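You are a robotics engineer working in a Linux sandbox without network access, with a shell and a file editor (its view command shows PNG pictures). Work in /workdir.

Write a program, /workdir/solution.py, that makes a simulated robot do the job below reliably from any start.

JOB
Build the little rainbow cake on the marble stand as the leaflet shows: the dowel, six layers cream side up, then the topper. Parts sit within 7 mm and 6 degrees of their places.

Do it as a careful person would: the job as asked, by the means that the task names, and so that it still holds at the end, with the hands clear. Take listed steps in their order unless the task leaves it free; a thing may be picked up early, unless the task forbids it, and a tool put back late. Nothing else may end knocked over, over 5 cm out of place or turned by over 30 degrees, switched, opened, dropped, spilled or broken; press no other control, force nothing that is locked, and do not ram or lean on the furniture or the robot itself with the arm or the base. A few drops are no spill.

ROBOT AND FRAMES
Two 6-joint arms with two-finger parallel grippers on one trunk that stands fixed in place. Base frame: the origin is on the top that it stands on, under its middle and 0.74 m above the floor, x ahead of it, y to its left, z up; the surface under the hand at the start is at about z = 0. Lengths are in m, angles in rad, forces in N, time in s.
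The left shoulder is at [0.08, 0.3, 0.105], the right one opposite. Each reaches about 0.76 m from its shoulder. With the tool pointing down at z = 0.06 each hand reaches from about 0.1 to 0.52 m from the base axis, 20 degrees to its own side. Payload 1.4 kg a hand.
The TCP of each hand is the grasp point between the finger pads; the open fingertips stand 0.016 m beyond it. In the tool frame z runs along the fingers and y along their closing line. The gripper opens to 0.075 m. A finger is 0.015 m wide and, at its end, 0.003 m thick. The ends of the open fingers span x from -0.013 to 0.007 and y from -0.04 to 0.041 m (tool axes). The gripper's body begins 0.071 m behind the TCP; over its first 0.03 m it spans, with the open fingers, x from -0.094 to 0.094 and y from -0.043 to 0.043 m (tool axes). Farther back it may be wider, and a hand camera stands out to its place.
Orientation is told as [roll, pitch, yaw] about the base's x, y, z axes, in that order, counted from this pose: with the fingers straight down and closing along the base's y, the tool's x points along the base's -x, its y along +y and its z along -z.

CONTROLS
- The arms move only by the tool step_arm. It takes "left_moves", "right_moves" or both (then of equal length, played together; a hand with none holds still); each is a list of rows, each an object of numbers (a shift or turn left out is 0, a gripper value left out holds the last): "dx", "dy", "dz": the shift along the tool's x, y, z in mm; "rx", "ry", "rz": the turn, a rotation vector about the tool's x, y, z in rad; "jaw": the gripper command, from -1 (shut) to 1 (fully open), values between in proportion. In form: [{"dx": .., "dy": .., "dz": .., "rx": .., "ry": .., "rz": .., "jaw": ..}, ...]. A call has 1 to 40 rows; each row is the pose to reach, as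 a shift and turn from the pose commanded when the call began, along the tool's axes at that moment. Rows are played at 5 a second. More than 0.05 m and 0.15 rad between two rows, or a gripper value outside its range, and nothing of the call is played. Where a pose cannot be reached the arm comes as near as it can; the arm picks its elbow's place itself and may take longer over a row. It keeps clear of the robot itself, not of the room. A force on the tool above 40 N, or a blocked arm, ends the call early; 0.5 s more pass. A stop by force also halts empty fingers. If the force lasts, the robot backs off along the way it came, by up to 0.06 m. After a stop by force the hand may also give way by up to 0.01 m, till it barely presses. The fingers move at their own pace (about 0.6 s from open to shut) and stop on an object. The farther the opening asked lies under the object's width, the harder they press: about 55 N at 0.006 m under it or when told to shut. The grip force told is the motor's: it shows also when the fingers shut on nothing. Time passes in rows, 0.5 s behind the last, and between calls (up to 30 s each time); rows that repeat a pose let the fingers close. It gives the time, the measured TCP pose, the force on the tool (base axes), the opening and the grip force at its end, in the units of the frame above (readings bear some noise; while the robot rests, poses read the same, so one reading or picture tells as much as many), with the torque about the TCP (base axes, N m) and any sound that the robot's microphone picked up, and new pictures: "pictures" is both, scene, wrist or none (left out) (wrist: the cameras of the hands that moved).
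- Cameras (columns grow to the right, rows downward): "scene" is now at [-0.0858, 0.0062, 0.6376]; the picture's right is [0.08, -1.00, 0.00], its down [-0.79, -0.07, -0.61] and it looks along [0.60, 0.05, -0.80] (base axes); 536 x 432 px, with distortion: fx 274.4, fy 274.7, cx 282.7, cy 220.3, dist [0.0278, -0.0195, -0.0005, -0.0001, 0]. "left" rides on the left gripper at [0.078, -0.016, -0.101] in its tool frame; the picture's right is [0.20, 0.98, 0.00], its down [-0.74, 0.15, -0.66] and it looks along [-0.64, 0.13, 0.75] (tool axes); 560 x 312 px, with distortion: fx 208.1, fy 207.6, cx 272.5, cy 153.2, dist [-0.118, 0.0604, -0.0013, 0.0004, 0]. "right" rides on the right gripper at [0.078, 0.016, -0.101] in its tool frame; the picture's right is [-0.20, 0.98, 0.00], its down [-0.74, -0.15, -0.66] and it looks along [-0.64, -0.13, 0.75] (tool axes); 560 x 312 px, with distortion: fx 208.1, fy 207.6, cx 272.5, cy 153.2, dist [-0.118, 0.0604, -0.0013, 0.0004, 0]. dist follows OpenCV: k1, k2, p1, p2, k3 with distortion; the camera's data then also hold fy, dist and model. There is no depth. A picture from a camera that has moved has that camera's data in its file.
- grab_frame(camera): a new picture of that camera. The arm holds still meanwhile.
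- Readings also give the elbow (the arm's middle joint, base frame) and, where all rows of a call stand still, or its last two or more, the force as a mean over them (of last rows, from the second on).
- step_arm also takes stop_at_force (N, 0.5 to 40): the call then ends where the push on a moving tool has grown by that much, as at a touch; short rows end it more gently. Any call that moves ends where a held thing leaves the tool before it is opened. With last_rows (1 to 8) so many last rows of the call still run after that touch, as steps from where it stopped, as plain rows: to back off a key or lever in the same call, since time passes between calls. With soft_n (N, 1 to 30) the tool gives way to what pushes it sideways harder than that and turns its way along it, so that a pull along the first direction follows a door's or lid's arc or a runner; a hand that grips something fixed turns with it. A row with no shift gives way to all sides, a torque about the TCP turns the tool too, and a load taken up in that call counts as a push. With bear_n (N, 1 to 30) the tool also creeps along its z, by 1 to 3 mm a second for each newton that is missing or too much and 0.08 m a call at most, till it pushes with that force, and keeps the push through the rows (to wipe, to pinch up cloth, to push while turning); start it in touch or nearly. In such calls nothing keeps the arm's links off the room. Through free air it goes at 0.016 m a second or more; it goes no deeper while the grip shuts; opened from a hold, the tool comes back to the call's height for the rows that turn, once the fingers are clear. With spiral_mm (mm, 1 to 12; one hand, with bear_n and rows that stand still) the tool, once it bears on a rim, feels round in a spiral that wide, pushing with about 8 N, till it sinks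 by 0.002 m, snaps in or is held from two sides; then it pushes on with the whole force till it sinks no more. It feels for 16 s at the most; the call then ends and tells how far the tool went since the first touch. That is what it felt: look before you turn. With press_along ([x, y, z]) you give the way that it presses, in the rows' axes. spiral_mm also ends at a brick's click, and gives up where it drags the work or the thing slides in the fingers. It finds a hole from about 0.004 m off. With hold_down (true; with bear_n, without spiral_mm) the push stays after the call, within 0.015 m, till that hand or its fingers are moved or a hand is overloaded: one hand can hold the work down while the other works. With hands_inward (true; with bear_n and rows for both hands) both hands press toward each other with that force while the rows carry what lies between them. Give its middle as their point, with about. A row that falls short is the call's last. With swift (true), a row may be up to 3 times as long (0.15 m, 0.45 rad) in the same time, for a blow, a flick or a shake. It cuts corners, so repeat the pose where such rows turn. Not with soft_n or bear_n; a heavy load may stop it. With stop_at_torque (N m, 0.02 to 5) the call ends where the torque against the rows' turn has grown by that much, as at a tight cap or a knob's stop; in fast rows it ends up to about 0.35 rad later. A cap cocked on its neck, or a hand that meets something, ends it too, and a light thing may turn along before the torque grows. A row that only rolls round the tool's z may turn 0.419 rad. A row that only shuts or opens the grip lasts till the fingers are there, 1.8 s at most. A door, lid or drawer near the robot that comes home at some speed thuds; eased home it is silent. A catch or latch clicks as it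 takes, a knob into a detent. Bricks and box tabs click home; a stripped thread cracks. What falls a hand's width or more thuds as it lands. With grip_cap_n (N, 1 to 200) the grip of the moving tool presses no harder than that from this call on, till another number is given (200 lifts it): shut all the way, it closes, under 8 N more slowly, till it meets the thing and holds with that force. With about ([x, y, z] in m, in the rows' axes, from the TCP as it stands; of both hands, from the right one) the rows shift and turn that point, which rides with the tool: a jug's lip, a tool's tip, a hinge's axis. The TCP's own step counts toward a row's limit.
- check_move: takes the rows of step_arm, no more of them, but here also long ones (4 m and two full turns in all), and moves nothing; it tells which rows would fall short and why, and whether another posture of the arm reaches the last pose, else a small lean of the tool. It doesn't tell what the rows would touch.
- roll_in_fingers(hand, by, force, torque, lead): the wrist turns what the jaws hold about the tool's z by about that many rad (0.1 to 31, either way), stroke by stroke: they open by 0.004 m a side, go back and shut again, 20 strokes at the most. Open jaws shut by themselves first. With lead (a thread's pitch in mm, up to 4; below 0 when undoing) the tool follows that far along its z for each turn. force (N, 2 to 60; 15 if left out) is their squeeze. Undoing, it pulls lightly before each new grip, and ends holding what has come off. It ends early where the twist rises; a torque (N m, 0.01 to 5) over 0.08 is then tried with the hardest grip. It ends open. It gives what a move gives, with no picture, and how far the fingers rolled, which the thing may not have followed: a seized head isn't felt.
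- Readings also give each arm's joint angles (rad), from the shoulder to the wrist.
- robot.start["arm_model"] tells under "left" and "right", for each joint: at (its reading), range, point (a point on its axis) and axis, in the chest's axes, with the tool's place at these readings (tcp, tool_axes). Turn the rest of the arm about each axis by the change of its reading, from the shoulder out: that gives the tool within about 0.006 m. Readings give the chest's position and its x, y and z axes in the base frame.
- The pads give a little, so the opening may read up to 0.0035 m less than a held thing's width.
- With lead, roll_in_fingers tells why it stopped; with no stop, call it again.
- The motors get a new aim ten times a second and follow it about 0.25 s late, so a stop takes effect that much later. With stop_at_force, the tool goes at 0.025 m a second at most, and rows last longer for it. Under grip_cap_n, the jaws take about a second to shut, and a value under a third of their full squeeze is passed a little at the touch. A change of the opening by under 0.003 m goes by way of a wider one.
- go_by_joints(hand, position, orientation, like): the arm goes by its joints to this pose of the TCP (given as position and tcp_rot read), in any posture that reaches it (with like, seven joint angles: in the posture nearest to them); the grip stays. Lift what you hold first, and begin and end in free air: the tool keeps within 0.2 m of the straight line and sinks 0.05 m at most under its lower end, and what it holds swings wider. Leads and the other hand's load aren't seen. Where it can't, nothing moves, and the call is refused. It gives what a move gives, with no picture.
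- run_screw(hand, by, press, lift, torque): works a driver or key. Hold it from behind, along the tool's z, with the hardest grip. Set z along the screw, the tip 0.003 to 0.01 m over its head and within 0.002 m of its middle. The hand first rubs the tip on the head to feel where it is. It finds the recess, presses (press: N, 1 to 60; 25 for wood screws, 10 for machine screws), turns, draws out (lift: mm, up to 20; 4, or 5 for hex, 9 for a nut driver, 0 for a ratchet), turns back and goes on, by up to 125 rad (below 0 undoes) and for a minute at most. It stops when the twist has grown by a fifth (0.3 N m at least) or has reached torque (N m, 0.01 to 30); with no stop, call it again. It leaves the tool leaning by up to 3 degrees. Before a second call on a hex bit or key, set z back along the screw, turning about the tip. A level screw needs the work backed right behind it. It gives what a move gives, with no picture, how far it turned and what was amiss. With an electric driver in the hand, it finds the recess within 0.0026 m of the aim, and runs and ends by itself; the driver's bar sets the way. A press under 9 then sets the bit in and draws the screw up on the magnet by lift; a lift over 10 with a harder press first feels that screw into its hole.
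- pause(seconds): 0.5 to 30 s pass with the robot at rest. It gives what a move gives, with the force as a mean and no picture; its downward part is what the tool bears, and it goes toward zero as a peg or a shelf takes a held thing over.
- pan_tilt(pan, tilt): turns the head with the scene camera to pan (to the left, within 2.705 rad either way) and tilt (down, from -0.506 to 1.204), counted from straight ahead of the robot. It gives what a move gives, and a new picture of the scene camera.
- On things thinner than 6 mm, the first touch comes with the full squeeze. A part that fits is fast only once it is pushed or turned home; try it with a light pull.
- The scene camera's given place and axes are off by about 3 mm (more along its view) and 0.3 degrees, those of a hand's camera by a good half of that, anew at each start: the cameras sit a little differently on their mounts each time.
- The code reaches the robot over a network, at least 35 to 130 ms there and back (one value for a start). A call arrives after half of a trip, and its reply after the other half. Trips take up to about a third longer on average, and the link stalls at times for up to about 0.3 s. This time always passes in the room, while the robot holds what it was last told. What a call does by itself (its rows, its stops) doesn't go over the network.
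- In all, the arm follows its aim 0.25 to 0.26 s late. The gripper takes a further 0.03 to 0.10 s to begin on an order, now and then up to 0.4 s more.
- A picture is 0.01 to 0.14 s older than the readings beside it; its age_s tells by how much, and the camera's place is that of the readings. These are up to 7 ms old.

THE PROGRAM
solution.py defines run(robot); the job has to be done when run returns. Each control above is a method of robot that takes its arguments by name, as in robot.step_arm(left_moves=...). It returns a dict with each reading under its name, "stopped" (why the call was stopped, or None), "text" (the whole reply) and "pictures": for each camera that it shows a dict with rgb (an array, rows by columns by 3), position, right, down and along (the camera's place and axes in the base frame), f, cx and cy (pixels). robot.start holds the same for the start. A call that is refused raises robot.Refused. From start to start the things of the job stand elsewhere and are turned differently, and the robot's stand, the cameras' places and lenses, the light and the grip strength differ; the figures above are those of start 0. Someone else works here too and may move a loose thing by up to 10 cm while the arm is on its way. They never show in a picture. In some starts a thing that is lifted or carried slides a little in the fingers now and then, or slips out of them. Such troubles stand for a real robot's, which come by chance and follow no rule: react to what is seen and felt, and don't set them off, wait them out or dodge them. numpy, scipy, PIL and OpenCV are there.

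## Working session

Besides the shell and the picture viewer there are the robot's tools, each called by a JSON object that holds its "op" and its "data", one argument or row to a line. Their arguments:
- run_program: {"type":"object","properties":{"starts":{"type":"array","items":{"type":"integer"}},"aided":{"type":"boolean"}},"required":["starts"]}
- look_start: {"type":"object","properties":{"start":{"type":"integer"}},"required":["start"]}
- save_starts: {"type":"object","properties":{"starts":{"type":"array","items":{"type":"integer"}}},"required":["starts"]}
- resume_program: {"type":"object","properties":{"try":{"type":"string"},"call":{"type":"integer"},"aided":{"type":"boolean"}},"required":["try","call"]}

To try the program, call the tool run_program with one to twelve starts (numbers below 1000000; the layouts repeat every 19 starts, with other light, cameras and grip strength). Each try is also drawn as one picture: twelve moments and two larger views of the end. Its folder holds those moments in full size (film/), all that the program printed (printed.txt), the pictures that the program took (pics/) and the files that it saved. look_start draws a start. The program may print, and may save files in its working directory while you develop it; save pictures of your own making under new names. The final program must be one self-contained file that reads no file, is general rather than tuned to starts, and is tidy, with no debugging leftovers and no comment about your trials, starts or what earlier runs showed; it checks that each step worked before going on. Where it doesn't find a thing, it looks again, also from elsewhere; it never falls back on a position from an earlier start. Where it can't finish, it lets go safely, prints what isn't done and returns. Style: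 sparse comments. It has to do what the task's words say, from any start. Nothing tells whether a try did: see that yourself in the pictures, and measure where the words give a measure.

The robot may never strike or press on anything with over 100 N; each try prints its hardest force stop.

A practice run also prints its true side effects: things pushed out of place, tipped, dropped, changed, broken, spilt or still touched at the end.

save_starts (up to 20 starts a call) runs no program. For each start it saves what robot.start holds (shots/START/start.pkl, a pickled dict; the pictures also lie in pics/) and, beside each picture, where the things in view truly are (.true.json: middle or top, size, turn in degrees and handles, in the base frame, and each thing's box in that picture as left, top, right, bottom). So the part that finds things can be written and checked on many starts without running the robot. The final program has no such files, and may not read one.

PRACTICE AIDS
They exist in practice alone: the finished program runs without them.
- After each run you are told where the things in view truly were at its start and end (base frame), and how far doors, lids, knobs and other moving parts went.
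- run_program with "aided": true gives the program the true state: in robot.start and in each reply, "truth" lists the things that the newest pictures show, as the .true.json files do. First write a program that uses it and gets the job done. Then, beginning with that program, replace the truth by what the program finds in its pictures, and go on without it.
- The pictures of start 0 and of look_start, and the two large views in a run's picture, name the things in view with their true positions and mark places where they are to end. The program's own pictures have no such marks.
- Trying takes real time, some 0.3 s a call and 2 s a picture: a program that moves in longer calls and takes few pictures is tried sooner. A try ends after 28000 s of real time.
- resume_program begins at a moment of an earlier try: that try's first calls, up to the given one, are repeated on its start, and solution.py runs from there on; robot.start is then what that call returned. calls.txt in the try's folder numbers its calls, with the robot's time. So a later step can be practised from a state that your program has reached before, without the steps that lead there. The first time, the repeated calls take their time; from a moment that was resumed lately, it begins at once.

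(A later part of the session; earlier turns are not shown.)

{"op": "run_program", "data": {
  "starts": [110,111,112,113,114,115,116,117,118,119,120,121],
  "aided": true
}}

```text
start 110: the program ran to its end; ended at 396 s after 201 calls; force stops 0; side effects: none; picture: runs/034_start110/film.png
truly, at the start (base frame, m): marble cake stand middle [0.406, -0.059, 0.025], turned 102.0 degrees; cake dowel middle [0.451, -0.2, 0.074], turned -90.0 degrees; purple sponge layer middle [0.281, 0.23, 0.017], turned -40.0 degrees; blue sponge layer middle [0.176, -0.116, 0.015], turned -160.0 degrees; green sponge layer middle [0.416, 0.24, 0.017], turned -90.0 degrees; yellow sponge layer middle [0.195, 0.008, 0.016], turned 166.0 degrees; orange sponge layer middle [0.25, 0.09, 0.017], turned -176.0 degrees; red sponge layer middle [0.353, 0.136, 0.017], turned -78.0 degrees; rainbow topper middle [0.452, -0.313, 0.031], turned 68.0 degrees; pink sponge layer middle [0.351, -0.3, 0.016], turned -90.0 degrees; dowel rest middle [0.451, -0.23, 0.023], turned -90.0 degrees; brown sponge layer middle [0.256, -0.3, 0.016], turned -90.0 degrees; tea towel middle [0.285, 0.447, 0.021], its own corners [[0.403, 0.466, 0.001], [0.276, 0.52, 0.001], [0.218, 0.379, 0.001], [0.245, 0.336, 0.0]], 22% lying open; rainbow cake leaflet middle [0.627, 0.21, 0.133], turned -91.0 degrees; grey backdrop board middle [0.341, -0.03, 0.004], turned -90.0 degrees
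truly, at the end (base frame, m): marble cake stand middle [0.406, -0.059, 0.025], turned 102.0 degrees; purple sponge layer middle [0.406, -0.059, 0.05], turned -101.0 degrees; blue sponge layer middle [0.405, -0.059, 0.066], turned -93.0 degrees; green sponge layer middle [0.405, -0.059, 0.082], turned -144.0 degrees; yellow sponge layer middle [0.404, -0.059, 0.098], turned 141.0 degrees; orange sponge layer middle [0.403, -0.057, 0.114], turned 177.0 degrees; red sponge layer middle [0.403, -0.057, 0.13], turned -102.0 degrees; rainbow topper middle [0.403, -0.058, 0.148], turned -147.0 degrees; tea towel middle [0.283, 0.446, 0.02], its own corners [[0.403, 0.466, 0.001], [0.276, 0.52, 0.001], [0.216, 0.379, 0.001], [0.245, 0.336, 0.0]], 22% lying open; brown sponge layer middle [0.256, -0.3, 0.016], turned -90.0 degrees; pink sponge layer middle [0.351, -0.3, 0.016], turned -90.0 degrees; dowel rest middle [0.451, -0.23, 0.023], turned -90.0 degrees; rainbow cake leaflet middle [0.627, 0.21, 0.133], turned -91.0 degrees; grey backdrop board middle [0.341, -0.03, 0.004], turned -90.0 degrees
The cake is built.

start 111: the program ran to its end; ended at 398 s after 193 calls; force stops 0; side effects: none; picture: runs/034_start111/film.png
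truly, at the start (base frame, m): marble cake stand middle [0.341, -0.13, 0.025], turned -90.0 degrees; cake dowel middle [0.451, -0.3, 0.074], turned -90.0 degrees; purple sponge layer middle [0.251, 0.179, 0.017], turned 12.0 degrees; blue sponge layer middle [0.339, -0.263, 0.016], turned -32.0 degrees; green sponge layer middle [0.362, 0.061, 0.017], turned -178.0 degrees; yellow sponge layer middle [0.192, -0.159, 0.016], turned -75.0 degrees; orange sponge layer middle [0.209, -0.014, 0.017], turned -21.0 degrees; red sponge layer middle [0.444, 0.045, 0.017], turned 38.0 degrees; rainbow topper middle [0.554, -0.164, 0.023], turned 70.0 degrees; dowel rest middle [0.451, -0.33, 0.023], turned -90.0 degrees; tea towel middle [0.285, 0.347, 0.021], its own corners [[0.403, 0.366, 0.001], [0.276, 0.42, 0.001], [0.218, 0.279, 0.001], [0.245, 0.236, 0.0]], 22% lying open; pink sponge layer middle [0.351, -0.4, 0.016], turned -90.0 degrees; brown sponge layer middle [0.256, -0.4, 0.016], turned -90.0 degrees; grey backdrop board middle [0.341, -0.13, 0.004], turned -90.0 degrees; rainbow cake leaflet middle [0.623, 0.158, 0.133], turned -90.0 degrees
truly, at the end (base frame, m): marble cake stand middle [0.341, -0.13, 0.025], turned -90.0 degrees; purple sponge layer middle [0.341, -0.13, 0.05], turned -24.0 degrees; blue sponge layer middle [0.342, -0.13, 0.066], turned -47.0 degrees; green sponge layer middle [0.341, -0.13, 0.082], turned 151.0 degrees; yellow sponge layer middle [0.341, -0.13, 0.098], turned -63.0 degrees; orange sponge layer middle [0.341, -0.13, 0.114], turned -53.0 degrees; red sponge layer middle [0.341, -0.13, 0.13], turned 12.0 degrees; rainbow topper middle [0.341, -0.13, 0.148], turned 97.0 degrees; brown sponge layer middle [0.256,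 -0.4, 0.016], turned -90.0 degrees; tea towel middle [0.283, 0.346, 0.021], its own corners [[0.403, 0.366, 0.001], [0.276, 0.42, 0.001], [0.217, 0.279, 0.001], [0.245, 0.236, 0.0]], 22% lying open; pink sponge layer middle [0.351, -0.4, 0.016], turned -90.0 degrees; dowel rest middle [0.45, -0.33, 0.023], turned -89.0 degrees; grey backdrop board middle [0.341, -0.13, 0.004], turned -90.0 degrees; rainbow cake leaflet middle [0.623, 0.158, 0.133], turned -90.0 degrees
The cake is built.

start 112: the program ran to its end; ended at 429 s after 206 calls; force stops 0; side effects: none; picture: runs/034_start112/film.png
truly, at the start (base frame, m): marble cake stand middle [0.361, -0.051, 0.025], turned 72.0 degrees; cake dowel middle [0.443, -0.214, 0.074], turned -90.0 degrees; purple sponge layer middle [0.168, -0.004, 0.015], turned 169.0 degrees; blue sponge layer middle [0.264, -0.222, 0.016], turned -62.0 degrees; green sponge layer middle [0.433, 0.213, 0.016], turned 33.0 degrees; yellow sponge layer middle [0.185, -0.123, 0.016], turned 117.0 degrees; orange sponge layer middle [0.236, 0.182, 0.016], turned -31.0 degrees; red sponge layer middle [0.333, 0.139, 0.016], turned -130.0 degrees; rainbow topper middle [0.496, -0.132, 0.027], turned 100.0 degrees; dowel rest middle [0.443, -0.244, 0.023], turned -90.0 degrees; pink sponge layer middle [0.343, -0.315, 0.016], turned -90.0 degrees; brown sponge layer middle [0.248, -0.315, 0.016], turned -90.0 degrees; rainbow cake leaflet middle [0.611, 0.264, 0.133], turned -90.0 degrees; tea towel middle [0.286, 0.447, 0.022], its own corners [[0.403, 0.466, 0.001], [0.276, 0.52, 0.001], [0.218, 0.379, 0.001], [0.244, 0.337, 0.001]], 22% lying open; grey backdrop board middle [0.332, -0.045, 0.004],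 turned -90.0 degrees
truly, at the end (base frame, m): marble cake stand middle [0.361, -0.051, 0.025], turned 72.0 degrees; purple sponge layer middle [0.361, -0.051, 0.05], turned 103.0 degrees; blue sponge layer middle [0.361, -0.051, 0.066], turned -77.0 degrees; green sponge layer middle [0.362, -0.051, 0.082], turned 0.0 degrees; yellow sponge layer middle [0.362, -0.052, 0.098], turned 133.0 degrees; orange sponge layer middle [0.363, -0.053, 0.114], turned -63.0 degrees; red sponge layer middle [0.363, -0.053, 0.13], turned -147.0 degrees; rainbow topper middle [0.363, -0.052, 0.147], turned 51.0 degrees; tea towel middle [0.286, 0.447, 0.022], its own corners [[0.403, 0.466, 0.001], [0.276, 0.52, 0.001], [0.218, 0.379, 0.001], [0.244, 0.337, 0.001]], 22% lying open; brown sponge layer middle [0.248, -0.315, 0.016], turned -90.0 degrees; pink sponge layer middle [0.343, -0.315, 0.016], turned -90.0 degrees; dowel rest middle [0.443, -0.244, 0.023], turned -90.0 degrees; rainbow cake leaflet middle [0.611, 0.264, 0.133], turned -90.0 degrees; grey backdrop board middle [0.332, -0.045, 0.004], turned -90.0 degrees
The cake is built.

start 113: the program ran to its end; ended at 396 s after 207 calls; force stops 0; side effects: none; picture: runs/034_start113/film.png
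truly, at the start (base frame, m): marble cake stand middle [0.353, -0.023, 0.025], turned 158.0 degrees; cake dowel middle [0.451, -0.2, 0.074], turned -90.0 degrees; purple sponge layer middle [0.319, 0.27, 0.017], turned -54.0 degrees; blue sponge layer middle [0.159, -0.079, 0.013], turned 174.0 degrees; green sponge layer middle [0.411, 0.276, 0.017], turned -103.0 degrees; yellow sponge layer middle [0.328, -0.202, 0.016], turned 177.0 degrees; orange sponge layer middle [0.363, 0.161, 0.017], turned -52.0 degrees; red sponge layer middle [0.469, 0.151, 0.017], turned -153.0 degrees; rainbow topper middle [0.198, -0.207, 0.039], turned 23.0 degrees; pink sponge layer middle [0.351, -0.3, 0.016], turned -90.0 degrees; dowel rest middle [0.451, -0.23, 0.023], turned -90.0 degrees; brown sponge layer middle [0.256, -0.3, 0.016], turned -90.0 degrees; tea towel middle [0.285, 0.447, 0.021], its own corners [[0.403, 0.466, 0.001], [0.276, 0.52, 0.001], [0.218, 0.379, 0.001], [0.245, 0.336, 0.0]], 22% lying open; rainbow cake leaflet middle [0.619, 0.204, 0.133], turned -90.0 degrees; grey backdrop board middle [0.341, -0.03, 0.004], turned -90.0 degrees
truly, at the end (base frame, m): marble cake stand middle [0.353, -0.023, 0.025], turned 158.0 degrees; cake dowel middle [0.353, -0.024, 0.078], turned -69.0 degrees; purple sponge layer middle [0.353, -0.023, 0.05], turned -139.0 degrees; blue sponge layer middle [0.353, -0.024, 0.066], turned -149.0 degrees; green sponge layer middle [0.353, -0.024, 0.082], turned -152.0 degrees; yellow sponge layer middle [0.353, -0.025, 0.098], turned 169.0 degrees; orange sponge layer middle [0.352, -0.025, 0.114], turned -64.0 degrees; red sponge layer middle [0.352, -0.026, 0.13], turned 176.0 degrees; rainbow topper middle [0.352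, -0.026, 0.148], turned 66.0 degrees; tea towel middle [0.283, 0.447, 0.021], its own corners [[0.403, 0.466, 0.001], [0.276, 0.521, 0.001], [0.217, 0.379, 0.001], [0.245, 0.336, 0.0]], 22% lying open; brown sponge layer middle [0.256, -0.3, 0.016], turned -90.0 degrees; pink sponge layer middle [0.351, -0.3, 0.016], turned -90.0 degrees; dowel rest middle [0.451, -0.23, 0.023], turned -90.0 degrees; rainbow cake leaflet middle [0.619, 0.204, 0.133], turned -90.0 degrees; grey backdrop board middle [0.341, -0.03, 0.004], turned -90.0 degrees
The cake is built.

start 114: the program ran to its end; ended at 421 s after 208 calls; force stops 0; side effects: none; picture: runs/034_start114/film.png
truly, at the start (base frame, m): marble cake stand middle [0.294, 0.041, 0.025], turned -100.0 degrees; cake dowel middle [0.446, -0.109, 0.074], turned -91.0 degrees; purple sponge layer middle [0.266, 0.219, 0.017], turned 156.0 degrees; blue sponge layer middle [0.135, -0.118, 0.008], turned -152.0 degrees; green sponge layer middle [0.439, 0.355, 0.017], turned 75.0 degrees; yellow sponge layer middle [0.304, -0.122, 0.016], turned -165.0 degrees; orange sponge layer middle [0.251, 0.313, 0.017], turned 102.0 degrees; red sponge layer middle [0.401, 0.182, 0.016], turned -159.0 degrees; rainbow topper middle [0.521, 0.034, 0.023], turned 151.0 degrees; pink sponge layer middle [0.344, -0.207, 0.016], turned -91.0 degrees; dowel rest middle [0.445, -0.139, 0.023], turned -91.0 degrees; brown sponge layer middle [0.249, -0.206, 0.016], turned -91.0 degrees; rainbow cake leaflet middle [0.616, 0.31, 0.133], turned -90.0 degrees; grey backdrop board middle [0.338, 0.063, 0.004], turned -91.0 degrees; tea towel middle [0.285, 0.547, 0.021], its own corners [[0.403, 0.566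, 0.001], [0.276, 0.62, 0.001], [0.217, 0.479, 0.001], [0.244, 0.436, 0.001]], 22% lying open
truly, at the end (base frame, m): marble cake stand middle [0.294, 0.04, 0.025], turned -100.0 degrees; cake dowel middle [0.294, 0.041, 0.078], turned -74.0 degrees; purple sponge layer middle [0.293, 0.041, 0.05], turned 105.0 degrees; blue sponge layer middle [0.293, 0.041, 0.066], turned 106.0 degrees; green sponge layer middle [0.293, 0.041, 0.082], turned 11.0 degrees; yellow sponge layer middle [0.293, 0.04, 0.098], turned -142.0 degrees; orange sponge layer middle [0.295, 0.041, 0.114], turned 16.0 degrees; red sponge layer middle [0.296, 0.041, 0.13], turned 154.0 degrees; rainbow topper middle [0.295, 0.04, 0.148], turned -167.0 degrees; tea towel middle [0.284, 0.546, 0.021], its own corners [[0.403, 0.566, 0.001], [0.276, 0.62, 0.001], [0.216, 0.479, 0.001], [0.244, 0.436, 0.0]], 22% lying open; brown sponge layer middle [0.249, -0.206, 0.016], turned -91.0 degrees; pink sponge layer middle [0.344, -0.207, 0.016], turned -91.0 degrees; rainbow cake leaflet middle [0.616, 0.31, 0.133], turned -90.0 degrees; dowel rest middle [0.446, -0.139, 0.023], turned -91.0 degrees; grey backdrop board middle [0.338, 0.063, 0.004], turned -91.0 degrees
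The cake is built.

start 115: the program ran to its end; ended at 377 s after 193 calls; force stops 0; side effects: none; picture: runs/034_start115/film.png
truly, at the start (base frame, m): marble cake stand middle [0.341, 0.07, 0.025], turned -90.0 degrees; cake dowel middle [0.451, -0.1, 0.074], turned -90.0 degrees; purple sponge layer middle [0.344, 0.318, 0.017], turned 178.0 degrees; blue sponge layer middle [0.176, -0.039, 0.015], turned -76.0 degrees; green sponge layer middle [0.23, 0.321, 0.017], turned -92.0 degrees; yellow sponge layer middle [0.278, -0.059, 0.016], turned -26.0 degrees; orange sponge layer middle [0.433, 0.261, 0.017], turned 97.0 degrees; red sponge layer middle [0.246, 0.213, 0.017], turned -152.0 degrees; rainbow topper middle [0.48, 0.018, 0.039], turned -139.0 degrees; pink sponge layer middle [0.351, -0.2, 0.016], turned -90.0 degrees; dowel rest middle [0.451, -0.13, 0.023], turned -90.0 degrees; brown sponge layer middle [0.256, -0.2, 0.016], turned -90.0 degrees; rainbow cake leaflet middle [0.616, 0.31, 0.133], turned -90.0 degrees; grey backdrop board middle [0.341, 0.07, 0.004], turned -90.0 degrees; tea towel middle [0.285, 0.547, 0.021], its own corners [[0.403, 0.566, 0.001], [0.276, 0.62, 0.001], [0.217, 0.479, 0.001], [0.245, 0.436, 0.0]], 22% lying open
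truly, at the end (base frame, m): marble cake stand middle [0.341, 0.07, 0.025], turned -90.0 degrees; purple sponge layer middle [0.341, 0.07, 0.05], turned 134.0 degrees; blue sponge layer middle [0.34, 0.07, 0.066], turned -14.0 degrees; green sponge layer middle [0.339, 0.071, 0.082], turned 172.0 degrees; yellow sponge layer middle [0.339, 0.072, 0.098], turned -18.0 degrees; orange sponge layer middle [0.339, 0.071, 0.114], turned 67.0 degrees; red sponge layer middle [0.338, 0.072, 0.13], turned -128.0 degrees; rainbow topper middle [0.338, 0.073, 0.148], turned -118.0 degrees; tea towel middle [0.282, 0.546, 0.02], its own corners [[0.403, 0.566, 0.001], [0.275, 0.621, 0.001], [0.215, 0.478, 0.001], [0.245, 0.436, 0.0]], 22% lying open; brown sponge layer middle [0.256, -0.2, 0.016], turned -90.0 degrees; pink sponge layer middle [0.351, -0.2, 0.016], turned -90.0 degrees; rainbow cake leaflet middle [0.616, 0.31, 0.133], turned -90.0 degrees; dowel rest middle [0.451, -0.131, 0.023], turned -90.0 degrees; grey backdrop board middle [0.341, 0.07, 0.004], turned -90.0 degrees
The cake is built.

start 116: the program ran to its end; ended at 355 s after 183 calls; force stops 0; side effects: none; picture: runs/034_start116/film.png
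truly, at the start (base frame, m): marble cake stand middle [0.341, 0.02, 0.025], turned -90.0 degrees; cake dowel middle [0.451, -0.15, 0.074], turned -90.0 degrees; purple sponge layer middle [0.256, 0.298, 0.017], turned 61.0 degrees; blue sponge layer middle [0.516, -0.016, 0.013], turned 122.0 degrees; green sponge layer middle [0.192, 0.098, 0.016], turned 162.0 degrees; yellow sponge layer middle [0.587, -0.161, 0.008], turned 108.0 degrees; orange sponge layer middle [0.195, 0.006, 0.016], turned 170.0 degrees; red sponge layer middle [0.342, 0.183, 0.017], turned -134.0 degrees; rainbow topper middle [0.391, -0.15, 0.039], turned -131.0 degrees; pink sponge layer middle [0.351, -0.25, 0.016], turned -90.0 degrees; dowel rest middle [0.451, -0.18, 0.023], turned -90.0 degrees; brown sponge layer middle [0.256, -0.25, 0.016], turned -90.0 degrees; rainbow cake leaflet middle [0.616, 0.26, 0.133], turned -90.0 degrees; tea towel middle [0.284, 0.496, 0.021], its own corners [[0.403, 0.516, 0.001], [0.276, 0.57, 0.001], [0.216, 0.429, 0.001], [0.245, 0.386, 0.0]], 22% lying open; grey backdrop board middle [0.341, 0.02, 0.004], turned -90.0 degrees
truly, at the end (base frame, m): marble cake stand middle [0.341, 0.02, 0.025], turned -90.0 degrees; purple sponge layer middle [0.34, 0.021, 0.05], turned -30.0 degrees; blue sponge layer middle [0.34, 0.021, 0.066], turned 156.0 degrees; green sponge layer middle [0.341, 0.022, 0.082], turned 142.0 degrees; yellow sponge layer middle [0.341, 0.023, 0.098], turned 94.0 degrees; orange sponge layer middle [0.341, 0.024, 0.114], turned 152.0 degrees; red sponge layer middle [0.341, 0.024, 0.13], turned -152.0 degrees; rainbow topper middle [0.342, 0.024, 0.148], turned -118.0 degrees; tea towel middle [0.283, 0.496, 0.02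], its own corners [[0.403, 0.516, 0.001], [0.276, 0.571, 0.001], [0.216, 0.428, 0.001], [0.244, 0.386, 0.0]], 22% lying open; brown sponge layer middle [0.256, -0.25, 0.016], turned -90.0 degrees; pink sponge layer middle [0.351, -0.25, 0.016], turned -90.0 degrees; dowel rest middle [0.451, -0.18, 0.023], turned -90.0 degrees; rainbow cake leaflet middle [0.616, 0.26, 0.133], turned -90.0 degrees; grey backdrop board middle [0.341, 0.02, 0.004], turned -90.0 degrees
The cake is built.

start 117: the program ran to its end; ended at 438 s after 214 calls; force stops 0; side effects: none; picture: runs/034_start117/film.png
truly, at the start (base frame, m): marble cake stand middle [0.196, -0.01, 0.025], turned -20.0 degrees; cake dowel middle [0.401, -0.2, 0.074], turned -90.0 degrees; purple sponge layer middle [0.389, 0.221, 0.017], turned -112.0 degrees; blue sponge layer middle [0.403, -0.067, 0.016], turned 15.0 degrees; green sponge layer middle [0.418, 0.07, 0.016], turned -112.0 degrees; yellow sponge layer middle [0.573, -0.099, 0.008], turned -93.0 degrees; orange sponge layer middle [0.218, 0.138, 0.017], turned 16.0 degrees; red sponge layer middle [0.206, 0.268, 0.017], turned 89.0 degrees; rainbow topper middle [0.309, -0.182, 0.039], turned -56.0 degrees; dowel rest middle [0.401, -0.23, 0.023], turned -90.0 degrees; pink sponge layer middle [0.301, -0.3, 0.016], turned -90.0 degrees; rainbow cake leaflet middle [0.576, 0.188, 0.133], turned -89.0 degrees; brown sponge layer middle [0.206, -0.3, 0.016], turned -90.0 degrees; tea towel middle [0.235, 0.447, 0.021], its own corners [[0.353, 0.466, 0.001], [0.226, 0.52, 0.001], [0.168, 0.38, 0.001], [0.195, 0.336, 0.0]], 22% lying open; grey backdrop board middle [0.291, -0.03, 0.004], turned -90.0 degrees
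truly, at the end (base frame, m): marble cake stand middle [0.196, -0.01, 0.025], turned -20.0 degrees; purple sponge layer middle [0.196, -0.01, 0.05], turned -169.0 degrees; blue sponge layer middle [0.195, -0.01, 0.066], turned 64.0 degrees; green sponge layer middle [0.195, -0.009, 0.082], turned -148.0 degrees; yellow sponge layer middle [0.196, -0.009, 0.098], turned -84.0 degrees; orange sponge layer middle [0.197, -0.01, 0.114], turned 10.0 degrees; red sponge layer middle [0.197, -0.01, 0.13], turned 71.0 degrees; rainbow topper middle [0.196, -0.009, 0.148], turned -62.0 degrees; tea towel middle [0.234, 0.446, 0.021], its own corners [[0.353, 0.466, 0.001], [0.226, 0.52, 0.001], [0.167, 0.379, 0.001], [0.195, 0.336, 0.0]], 22% lying open; pink sponge layer middle [0.301, -0.3, 0.016], turned -90.0 degrees; brown sponge layer middle [0.206, -0.3, 0.016], turned -90.0 degrees; dowel rest middle [0.401, -0.23, 0.023], turned -90.0 degrees; rainbow cake leaflet middle [0.576, 0.188, 0.133], turned -89.0 degrees; grey backdrop board middle [0.291, -0.03, 0.004], turned -90.0 degrees
The cake is built.

start 118: the program ran to its end; ended at 425 s after 217 calls; force stops 0; side effects: none; picture: runs/034_start118/film.png
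truly, at the start (base frame, m): marble cake stand middle [0.361, -0.033, 0.025], turned -105.0 degrees; cake dowel middle [0.451, -0.2, 0.074], turned -90.0 degrees; purple sponge layer middle [0.432, 0.207, 0.017], turned -88.0 degrees; blue sponge layer middle [0.196, -0.053, 0.016], turned 61.0 degrees; green sponge layer middle [0.245, 0.106, 0.017], turned -14.0 degrees; yellow sponge layer middle [0.191, -0.222, 0.016], turned -99.0 degrees; orange sponge layer middle [0.245, 0.232, 0.017], turned 65.0 degrees; red sponge layer middle [0.448, 0.129, 0.017], turned 17.0 degrees; rainbow topper middle [0.529, -0.177, 0.023], turned 176.0 degrees; pink sponge layer middle [0.351, -0.3, 0.016], turned -90.0 degrees; dowel rest middle [0.451, -0.23, 0.023], turned -90.0 degrees; brown sponge layer middle [0.256, -0.3, 0.016], turned -90.0 degrees; tea towel middle [0.285, 0.447, 0.021], its own corners [[0.403, 0.466, 0.001], [0.276, 0.52, 0.001], [0.217, 0.379, 0.001], [0.245, 0.336, 0.0]], 22% lying open; rainbow cake leaflet middle [0.623, 0.192, 0.133], turned -89.0 degrees; grey backdrop board middle [0.341, -0.03, 0.004], turned -90.0 degrees
truly, at the end (base frame, m): marble cake stand middle [0.361, -0.033, 0.025], turned -105.0 degrees; purple sponge layer middle [0.36, -0.032, 0.05], turned -151.0 degrees; blue sponge layer middle [0.36, -0.034, 0.066], turned 44.0 degrees; green sponge layer middle [0.359, -0.033, 0.082], turned -11.0 degrees; yellow sponge layer middle [0.359, -0.034, 0.098], turned -48.0 degrees; orange sponge layer middle [0.358, -0.033, 0.114], turned -21.0 degrees; red sponge layer middle [0.357, -0.033, 0.13], turned -2.0 degrees; rainbow topper middle [0.357, -0.034, 0.148], turned -126.0 degrees; tea towel middle [0.283,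 0.446, 0.02], its own corners [[0.403, 0.466, 0.001], [0.276, 0.52, 0.001], [0.216, 0.379, 0.001], [0.245, 0.336, 0.0]], 22% lying open; brown sponge layer middle [0.256, -0.3, 0.016], turned -90.0 degrees; pink sponge layer middle [0.351, -0.3, 0.016], turned -90.0 degrees; dowel rest middle [0.451, -0.23, 0.023], turned -90.0 degrees; rainbow cake leaflet middle [0.623, 0.192, 0.133], turned -89.0 degrees; grey backdrop board middle [0.341, -0.03, 0.004], turned -90.0 degrees
purple: it is not between the fingers
The cake is built.

start 119: the program ran to its end; ended at 380 s after 198 calls; force stops 0; side effects: none; picture: runs/034_start119/film.png
truly, at the start (base frame, m): marble cake stand middle [0.325, -0.034, 0.025], turned -91.0 degrees; cake dowel middle [0.432, -0.206, 0.074], turned -91.0 degrees; purple sponge layer middle [0.246, 0.241, 0.017], turned 17.0 degrees; blue sponge layer middle [0.196, 0.047, 0.016], turned -120.0 degrees; green sponge layer middle [0.403, 0.212, 0.017], turned 90.0 degrees; yellow sponge layer middle [0.143, -0.087, 0.013], turned 159.0 degrees; orange sponge layer middle [0.475, -0.129, 0.016], turned -14.0 degrees; red sponge layer middle [0.337, 0.109, 0.017], turned 108.0 degrees; rainbow topper middle [0.44, -0.326, 0.039], turned -81.0 degrees; dowel rest middle [0.431, -0.236, 0.023], turned -91.0 degrees; pink sponge layer middle [0.33, -0.304, 0.016], turned -91.0 degrees; brown sponge layer middle [0.235, -0.302, 0.016], turned -91.0 degrees; tea towel middle [0.285, 0.447, 0.021], its own corners [[0.403, 0.466, 0.001], [0.276, 0.52, 0.001], [0.217, 0.379, 0.001], [0.245, 0.336, 0.0]], 22% lying open; rainbow cake leaflet middle [0.608, 0.162, 0.133], turned -91.0 degrees; grey backdrop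 board middle [0.325, -0.034, 0.004], turned -91.0 degrees
truly, at the end (base frame, m): marble cake stand middle [0.325, -0.034, 0.025], turned -91.0 degrees; purple sponge layer middle [0.325, -0.033, 0.05], turned -79.0 degrees; blue sponge layer middle [0.325, -0.033, 0.066], turned -110.0 degrees; green sponge layer middle [0.324, -0.032, 0.082], turned 52.0 degrees; yellow sponge layer middle [0.324, -0.031, 0.098], turned -138.0 degrees; orange sponge layer middle [0.323, -0.032, 0.114], turned 4.0 degrees; red sponge layer middle [0.323, -0.031, 0.13], turned 98.0 degrees; rainbow topper middle [0.323, -0.031, 0.148], turned 55.0 degrees; tea towel middle [0.283, 0.446, 0.02], its own corners [[0.403, 0.466, 0.001], [0.276, 0.52, 0.001], [0.216, 0.379, 0.001], [0.245, 0.336, 0.0]], 22% lying open; pink sponge layer middle [0.33, -0.304, 0.016], turned -91.0 degrees; brown sponge layer middle [0.235, -0.302, 0.016], turned -91.0 degrees; dowel rest middle [0.431, -0.236, 0.023], turned -91.0 degrees; rainbow cake leaflet middle [0.608, 0.162, 0.133], turned -91.0 degrees; grey backdrop board middle [0.325, -0.034, 0.004], turned -91.0 degrees
The cake is built.

start 120: the program ran to its end; ended at 480 s after 243 calls; force stops 0; side effects: none; picture: runs/034_start120/film.png
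truly, at the start (base frame, m): marble cake stand middle [0.263, 0.092, 0.025], turned -32.0 degrees; cake dowel middle [0.451, -0.1, 0.074], turned -90.0 degrees; purple sponge layer middle [0.463, 0.303, 0.017], turned -75.0 degrees; blue sponge layer middle [0.378, -0.115, 0.016], turned -16.0 degrees; green sponge layer middle [0.342, 0.246, 0.017], turned 106.0 degrees; yellow sponge layer middle [0.195, -0.084, 0.016], turned -122.0 degrees; orange sponge layer middle [0.51, 0.026, 0.014], turned 170.0 degrees; red sponge layer middle [0.246, 0.341, 0.017], turned 106.0 degrees; rainbow topper middle [0.523, -0.092, 0.023], turned -91.0 degrees; pink sponge layer middle [0.351, -0.2, 0.016], turned -90.0 degrees; dowel rest middle [0.451, -0.13, 0.023], turned -90.0 degrees; brown sponge layer middle [0.256, -0.2, 0.016], turned -90.0 degrees; rainbow cake leaflet middle [0.616, 0.31, 0.133], turned -90.0 degrees; grey backdrop board middle [0.341, 0.07, 0.004], turned -90.0 degrees; tea towel middle [0.285, 0.547, 0.021], its own corners [[0.403, 0.566, 0.001], [0.276, 0.62, 0.001], [0.217, 0.479, 0.001], [0.245, 0.436, 0.0]], 22% lying open
truly, at the end (base frame, m): marble cake stand middle [0.263, 0.092, 0.025], turned -32.0 degrees; purple sponge layer middle [0.263, 0.092, 0.05], turned -111.0 degrees; blue sponge layer middle [0.262, 0.092, 0.066], turned 20.0 degrees; green sponge layer middle [0.262, 0.092, 0.082], turned 75.0 degrees; yellow sponge layer middle [0.261, 0.091, 0.098], turned -139.0 degrees; orange sponge layer middle [0.26, 0.091, 0.114], turned 147.0 degrees; red sponge layer middle [0.261, 0.09, 0.13], turned 5.0 degrees; rainbow topper middle [0.26, 0.091, 0.148], turned -68.0 degrees; tea towel middle [0.283, 0.546, 0.021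], its own corners [[0.403, 0.566, 0.001], [0.276, 0.62, 0.001], [0.216, 0.479, 0.001], [0.245, 0.436, 0.0]], 23% lying open; brown sponge layer middle [0.256, -0.2, 0.016], turned -90.0 degrees; pink sponge layer middle [0.351, -0.2, 0.016], turned -90.0 degrees; rainbow cake leaflet middle [0.616, 0.31, 0.133], turned -90.0 degrees; dowel rest middle [0.451, -0.13, 0.023], turned -90.0 degrees; grey backdrop board middle [0.341, 0.07, 0.004], turned -90.0 degrees
The cake is built.

start 121: the program ran to its end; ended at 366 s after 188 calls; force stops 0; side effects: none; picture: runs/034_start121/film.png
truly, at the start (base frame, m): marble cake stand middle [0.336, 0.055, 0.025], turned -89.0 degrees; cake dowel middle [0.448, -0.114, 0.074], turned -89.0 degrees; purple sponge layer middle [0.232, 0.302, 0.016], turned -38.0 degrees; blue sponge layer middle [0.37, 0.203, 0.016], turned 86.0 degrees; green sponge layer middle [0.458, 0.381, 0.016], turned -64.0 degrees; yellow sponge layer middle [0.208, -0.097, 0.016], turned 104.0 degrees; orange sponge layer middle [0.202, 0.13, 0.016], turned 102.0 degrees; red sponge layer middle [0.504, 0.027, 0.014], turned -103.0 degrees; rainbow topper middle [0.39, -0.093, 0.039], turned 131.0 degrees; pink sponge layer middle [0.349, -0.215, 0.016], turned -89.0 degrees; dowel rest middle [0.448, -0.144, 0.023], turned -89.0 degrees; brown sponge layer middle [0.254, -0.216, 0.016], turned -89.0 degrees; rainbow cake leaflet middle [0.615, 0.345, 0.133], turned -90.0 degrees; grey backdrop board middle [0.336, 0.055, 0.004], turned -89.0 degrees; tea towel middle [0.285, 0.547, 0.022], its own corners [[0.403, 0.566, 0.001], [0.276, 0.62, 0.001], [0.218, 0.479, 0.001], [0.244, 0.437, 0.001]], 22% lying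 open
truly, at the end (base frame, m): marble cake stand middle [0.336, 0.055, 0.025], turned -89.0 degrees; cake dowel middle [0.335, 0.055, 0.078], turned -61.0 degrees; purple sponge layer middle [0.335, 0.055, 0.05], turned -141.0 degrees; blue sponge layer middle [0.336, 0.055, 0.066], turned 62.0 degrees; green sponge layer middle [0.335, 0.055, 0.082], turned -114.0 degrees; yellow sponge layer middle [0.334, 0.055, 0.098], turned 89.0 degrees; orange sponge layer middle [0.334, 0.056, 0.114], turned 88.0 degrees; red sponge layer middle [0.333, 0.057, 0.13], turned -107.0 degrees; rainbow topper middle [0.334, 0.056, 0.147], turned 111.0 degrees; tea towel middle [0.285, 0.547, 0.022], its own corners [[0.403, 0.566, 0.001], [0.276, 0.62, 0.001], [0.218, 0.479, 0.001], [0.244, 0.437, 0.001]], 22% lying open; brown sponge layer middle [0.254, -0.216, 0.016], turned -89.0 degrees; pink sponge layer middle [0.349, -0.215, 0.016], turned -89.0 degrees; rainbow cake leaflet middle [0.615, 0.345, 0.133], turned -90.0 degrees; dowel rest middle [0.449, -0.144, 0.023], turned -90.0 degrees; grey backdrop board middle [0.336, 0.055, 0.004], turned -89.0 degrees
The cake is built.
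```

```bash
cd /workdir && cat t80.py && python3 t80.py 034 | tail -30; grep -h TROUBLE runs/034*/log.txt | cut -c1-200; df -h . | tail -1
```

```text
import glob,re,collections
rows=[]; its=collections.defaultdict(list)
for f in sorted(glob.glob('runs/*/log.txt')):
    run=f.split('/')[1]
    if run<'022': continue
    L=open(f).read().split('\n'); name=None; n=0; s=0
    for i,l in enumerate(L):
        m=re.search(r'choose (\w+)',l)
        if m: name=m.group(1)
        if 'seat cost' in l: n=s=0
        if '] offset' in l: n+=1
        if 'sunk to' in l: s+=1
        if ('lowered' in l or 'TROUBLE' in l) and n: its[name if name in('dowel','topper') else 'layer'].append((n,s,run,'T' if 'TROUBLE' in l else '')); n=0
        if 'in line' in l and 'pin' in L[i-1]: rows.append((float(L[i-1].split('pin')[1].split()[0]),run,l[:90],L[i-1].split('pin')[1]))
for k,v in its.items():
    print(k,len(v),sorted(collections.Counter(x[0] for x in v).items()),'sinks',sorted(collections.Counter(x[1] for x in v).items()))
    print('   ',[x for x in v if x[0]>5])
for r in sorted(rows):
    if 4<r[0]<11: print(r[1],r[2],r[3])
023_start22 [210 442s]    in line left (-5.8, 133.3, -16.5, np.float32(0.84))  4.5 -0.16 1.5 14.0
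025_start37 [221 463s]    in line right (1.3, 35.0, -15.4, np.float32(0.84))  4.5 -0.01 2.0 7.0
028_start30 [240 537s]    in line left (3.8, -251.0, -12.1, np.float32(0.88))  4.5 0.15 -3.0 11.5
028_start35 [194 410s]    in line left (2.6, -144.6, -12.3, np.float32(0.88))  4.6 0.06 0.0 5.5
034_start119 [190 365s]    in line left (2.4, -101.0, -12.8, np.float32(0.9))  4.6 0.24 -1.0 12.5
023_start22 [204 433s]    in line left (-6.7, 157.5, -16.4, np.float32(0.84))  4.7 -0.2 1.5 14.0
030_start49 [307 784s]    in line right (2.6, -28.5, -11.0, np.float32(0.87))  4.8 0.09 0.5 15.0
033_start101 [208 407s]    in line left (-6.0, 137.5, -10.1, np.float32(0.84))  4.8 -0.18 -1.5 7.5
028_start30 [231 522s]    in line left (3.6, -223.3, -13.3, np.float32(0.88))  4.9 0.1 -0.5 13.5
025_start28 [238 508s]    in line left (-8.5, 219.7, -11.4, np.float32(0.81))  5.1 -0.25 0.0 12.0
028_start30 [249 552s]    in line left (3.6, -237.9, -11.2, np.float32(0.88))  5.1 0.12 -3.0 11.0
023_start20 [206 404s]    in line right (-1.5, 89.0, -19.0, np.float32(0.82))  5.6 -0.04 2.5 16.5
028_start19 [240 525s]    in line left (-1.2, -6.5, -14.0, np.float32(0.9))  5.9 -0.06 1.5 16.5
034_start117 [205 422s]    in line right (-1.7, -13.7, -12.4, np.float32(0.88))  5.9 0.0 3.5 17.5
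030_start40 [343 869s]    in line right (2.9, -43.4, -22.9, np.float32(0.85))  6.0 0.03 4.5 16.0
033_start101 [223 433s]    in line left (6.2, -224.1, -7.1, np.float32(0.79))  6.1 0.12 0.0 7.5
034_start112 [198 413s]    in line left (0.0, -66.0, -12.2, np.float32(0.88))  6.1 -0.08 0.0 15.5
034_start116 [175 340s]    in line left (-0.5, -85.9, -12.8, np.float32(0.88))  6.1 0.01 1.0 14.5
034_start110 [193 381s]    in line left (1.4, -94.0, -8.7, np.float32(0.79))  6.2 -0.01 2.0 6.0
023_start38 [243 515s]    in line left (1.2, 67.1, -6.6, np.float32(0.95))  6.3 -0.03 -5.0 15.5
033_start101 [249 486s]    in line left (6.2, -174.6, -7.2, np.float32(0.8))  6.4 0.09 2.0 7.5
033_start101 [202 398s]    in line left (6.2, -192.3, -5.8, np.float32(0.78))  6.6 0.07 2.0 7.5
033_start101 [255 495s]    in line left (5.7, -237.1, -5.1, np.float32(0.79))  7.0 0.12 0.5 8.0
033_start101 [303 594s]    in line left (-0.1, -57.2, -15.8, np.float32(0.9))  7.2 -0.01 4.5 19.5
028_start26 [200 394s]    in line left (-1.1, 30.6, -15.8, np.float32(0.9))  7.5 0.01 -1.0 17.0
029_start53 [318 771s]    in line left (5.2, -186.6, -10.2, np.float32(0.64))  7.8 0.11 2.0 7.0
034_start118 [209 411s]    in line left (0.9, -45.8, -11.3, np.float32(0.85))  8.2 -0.1 3.5 18.5
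034_start121 [179 351s]    in line left (-1.2, 29.1, -15.8, np.float32(0.9))  9.1 -0.01 2.5 19.0
025_start27 [210 424s]    in line right (0.9, 12.4, -10.5, np.float32(0.86))  9.5 0.02 1.5 16.5
028_start35 [195 410s]    in line right (-3.1, 62.4, -11.1, np.float32(0.94))  9.5 -0.07 -5.0 17.5
[42 83s] TROUBLE purple it is not between the fingers ('TRUE', [361, 182, 17], 0, -87.0) 
/dev/vda        252G  9.4G   72G  12% /
```

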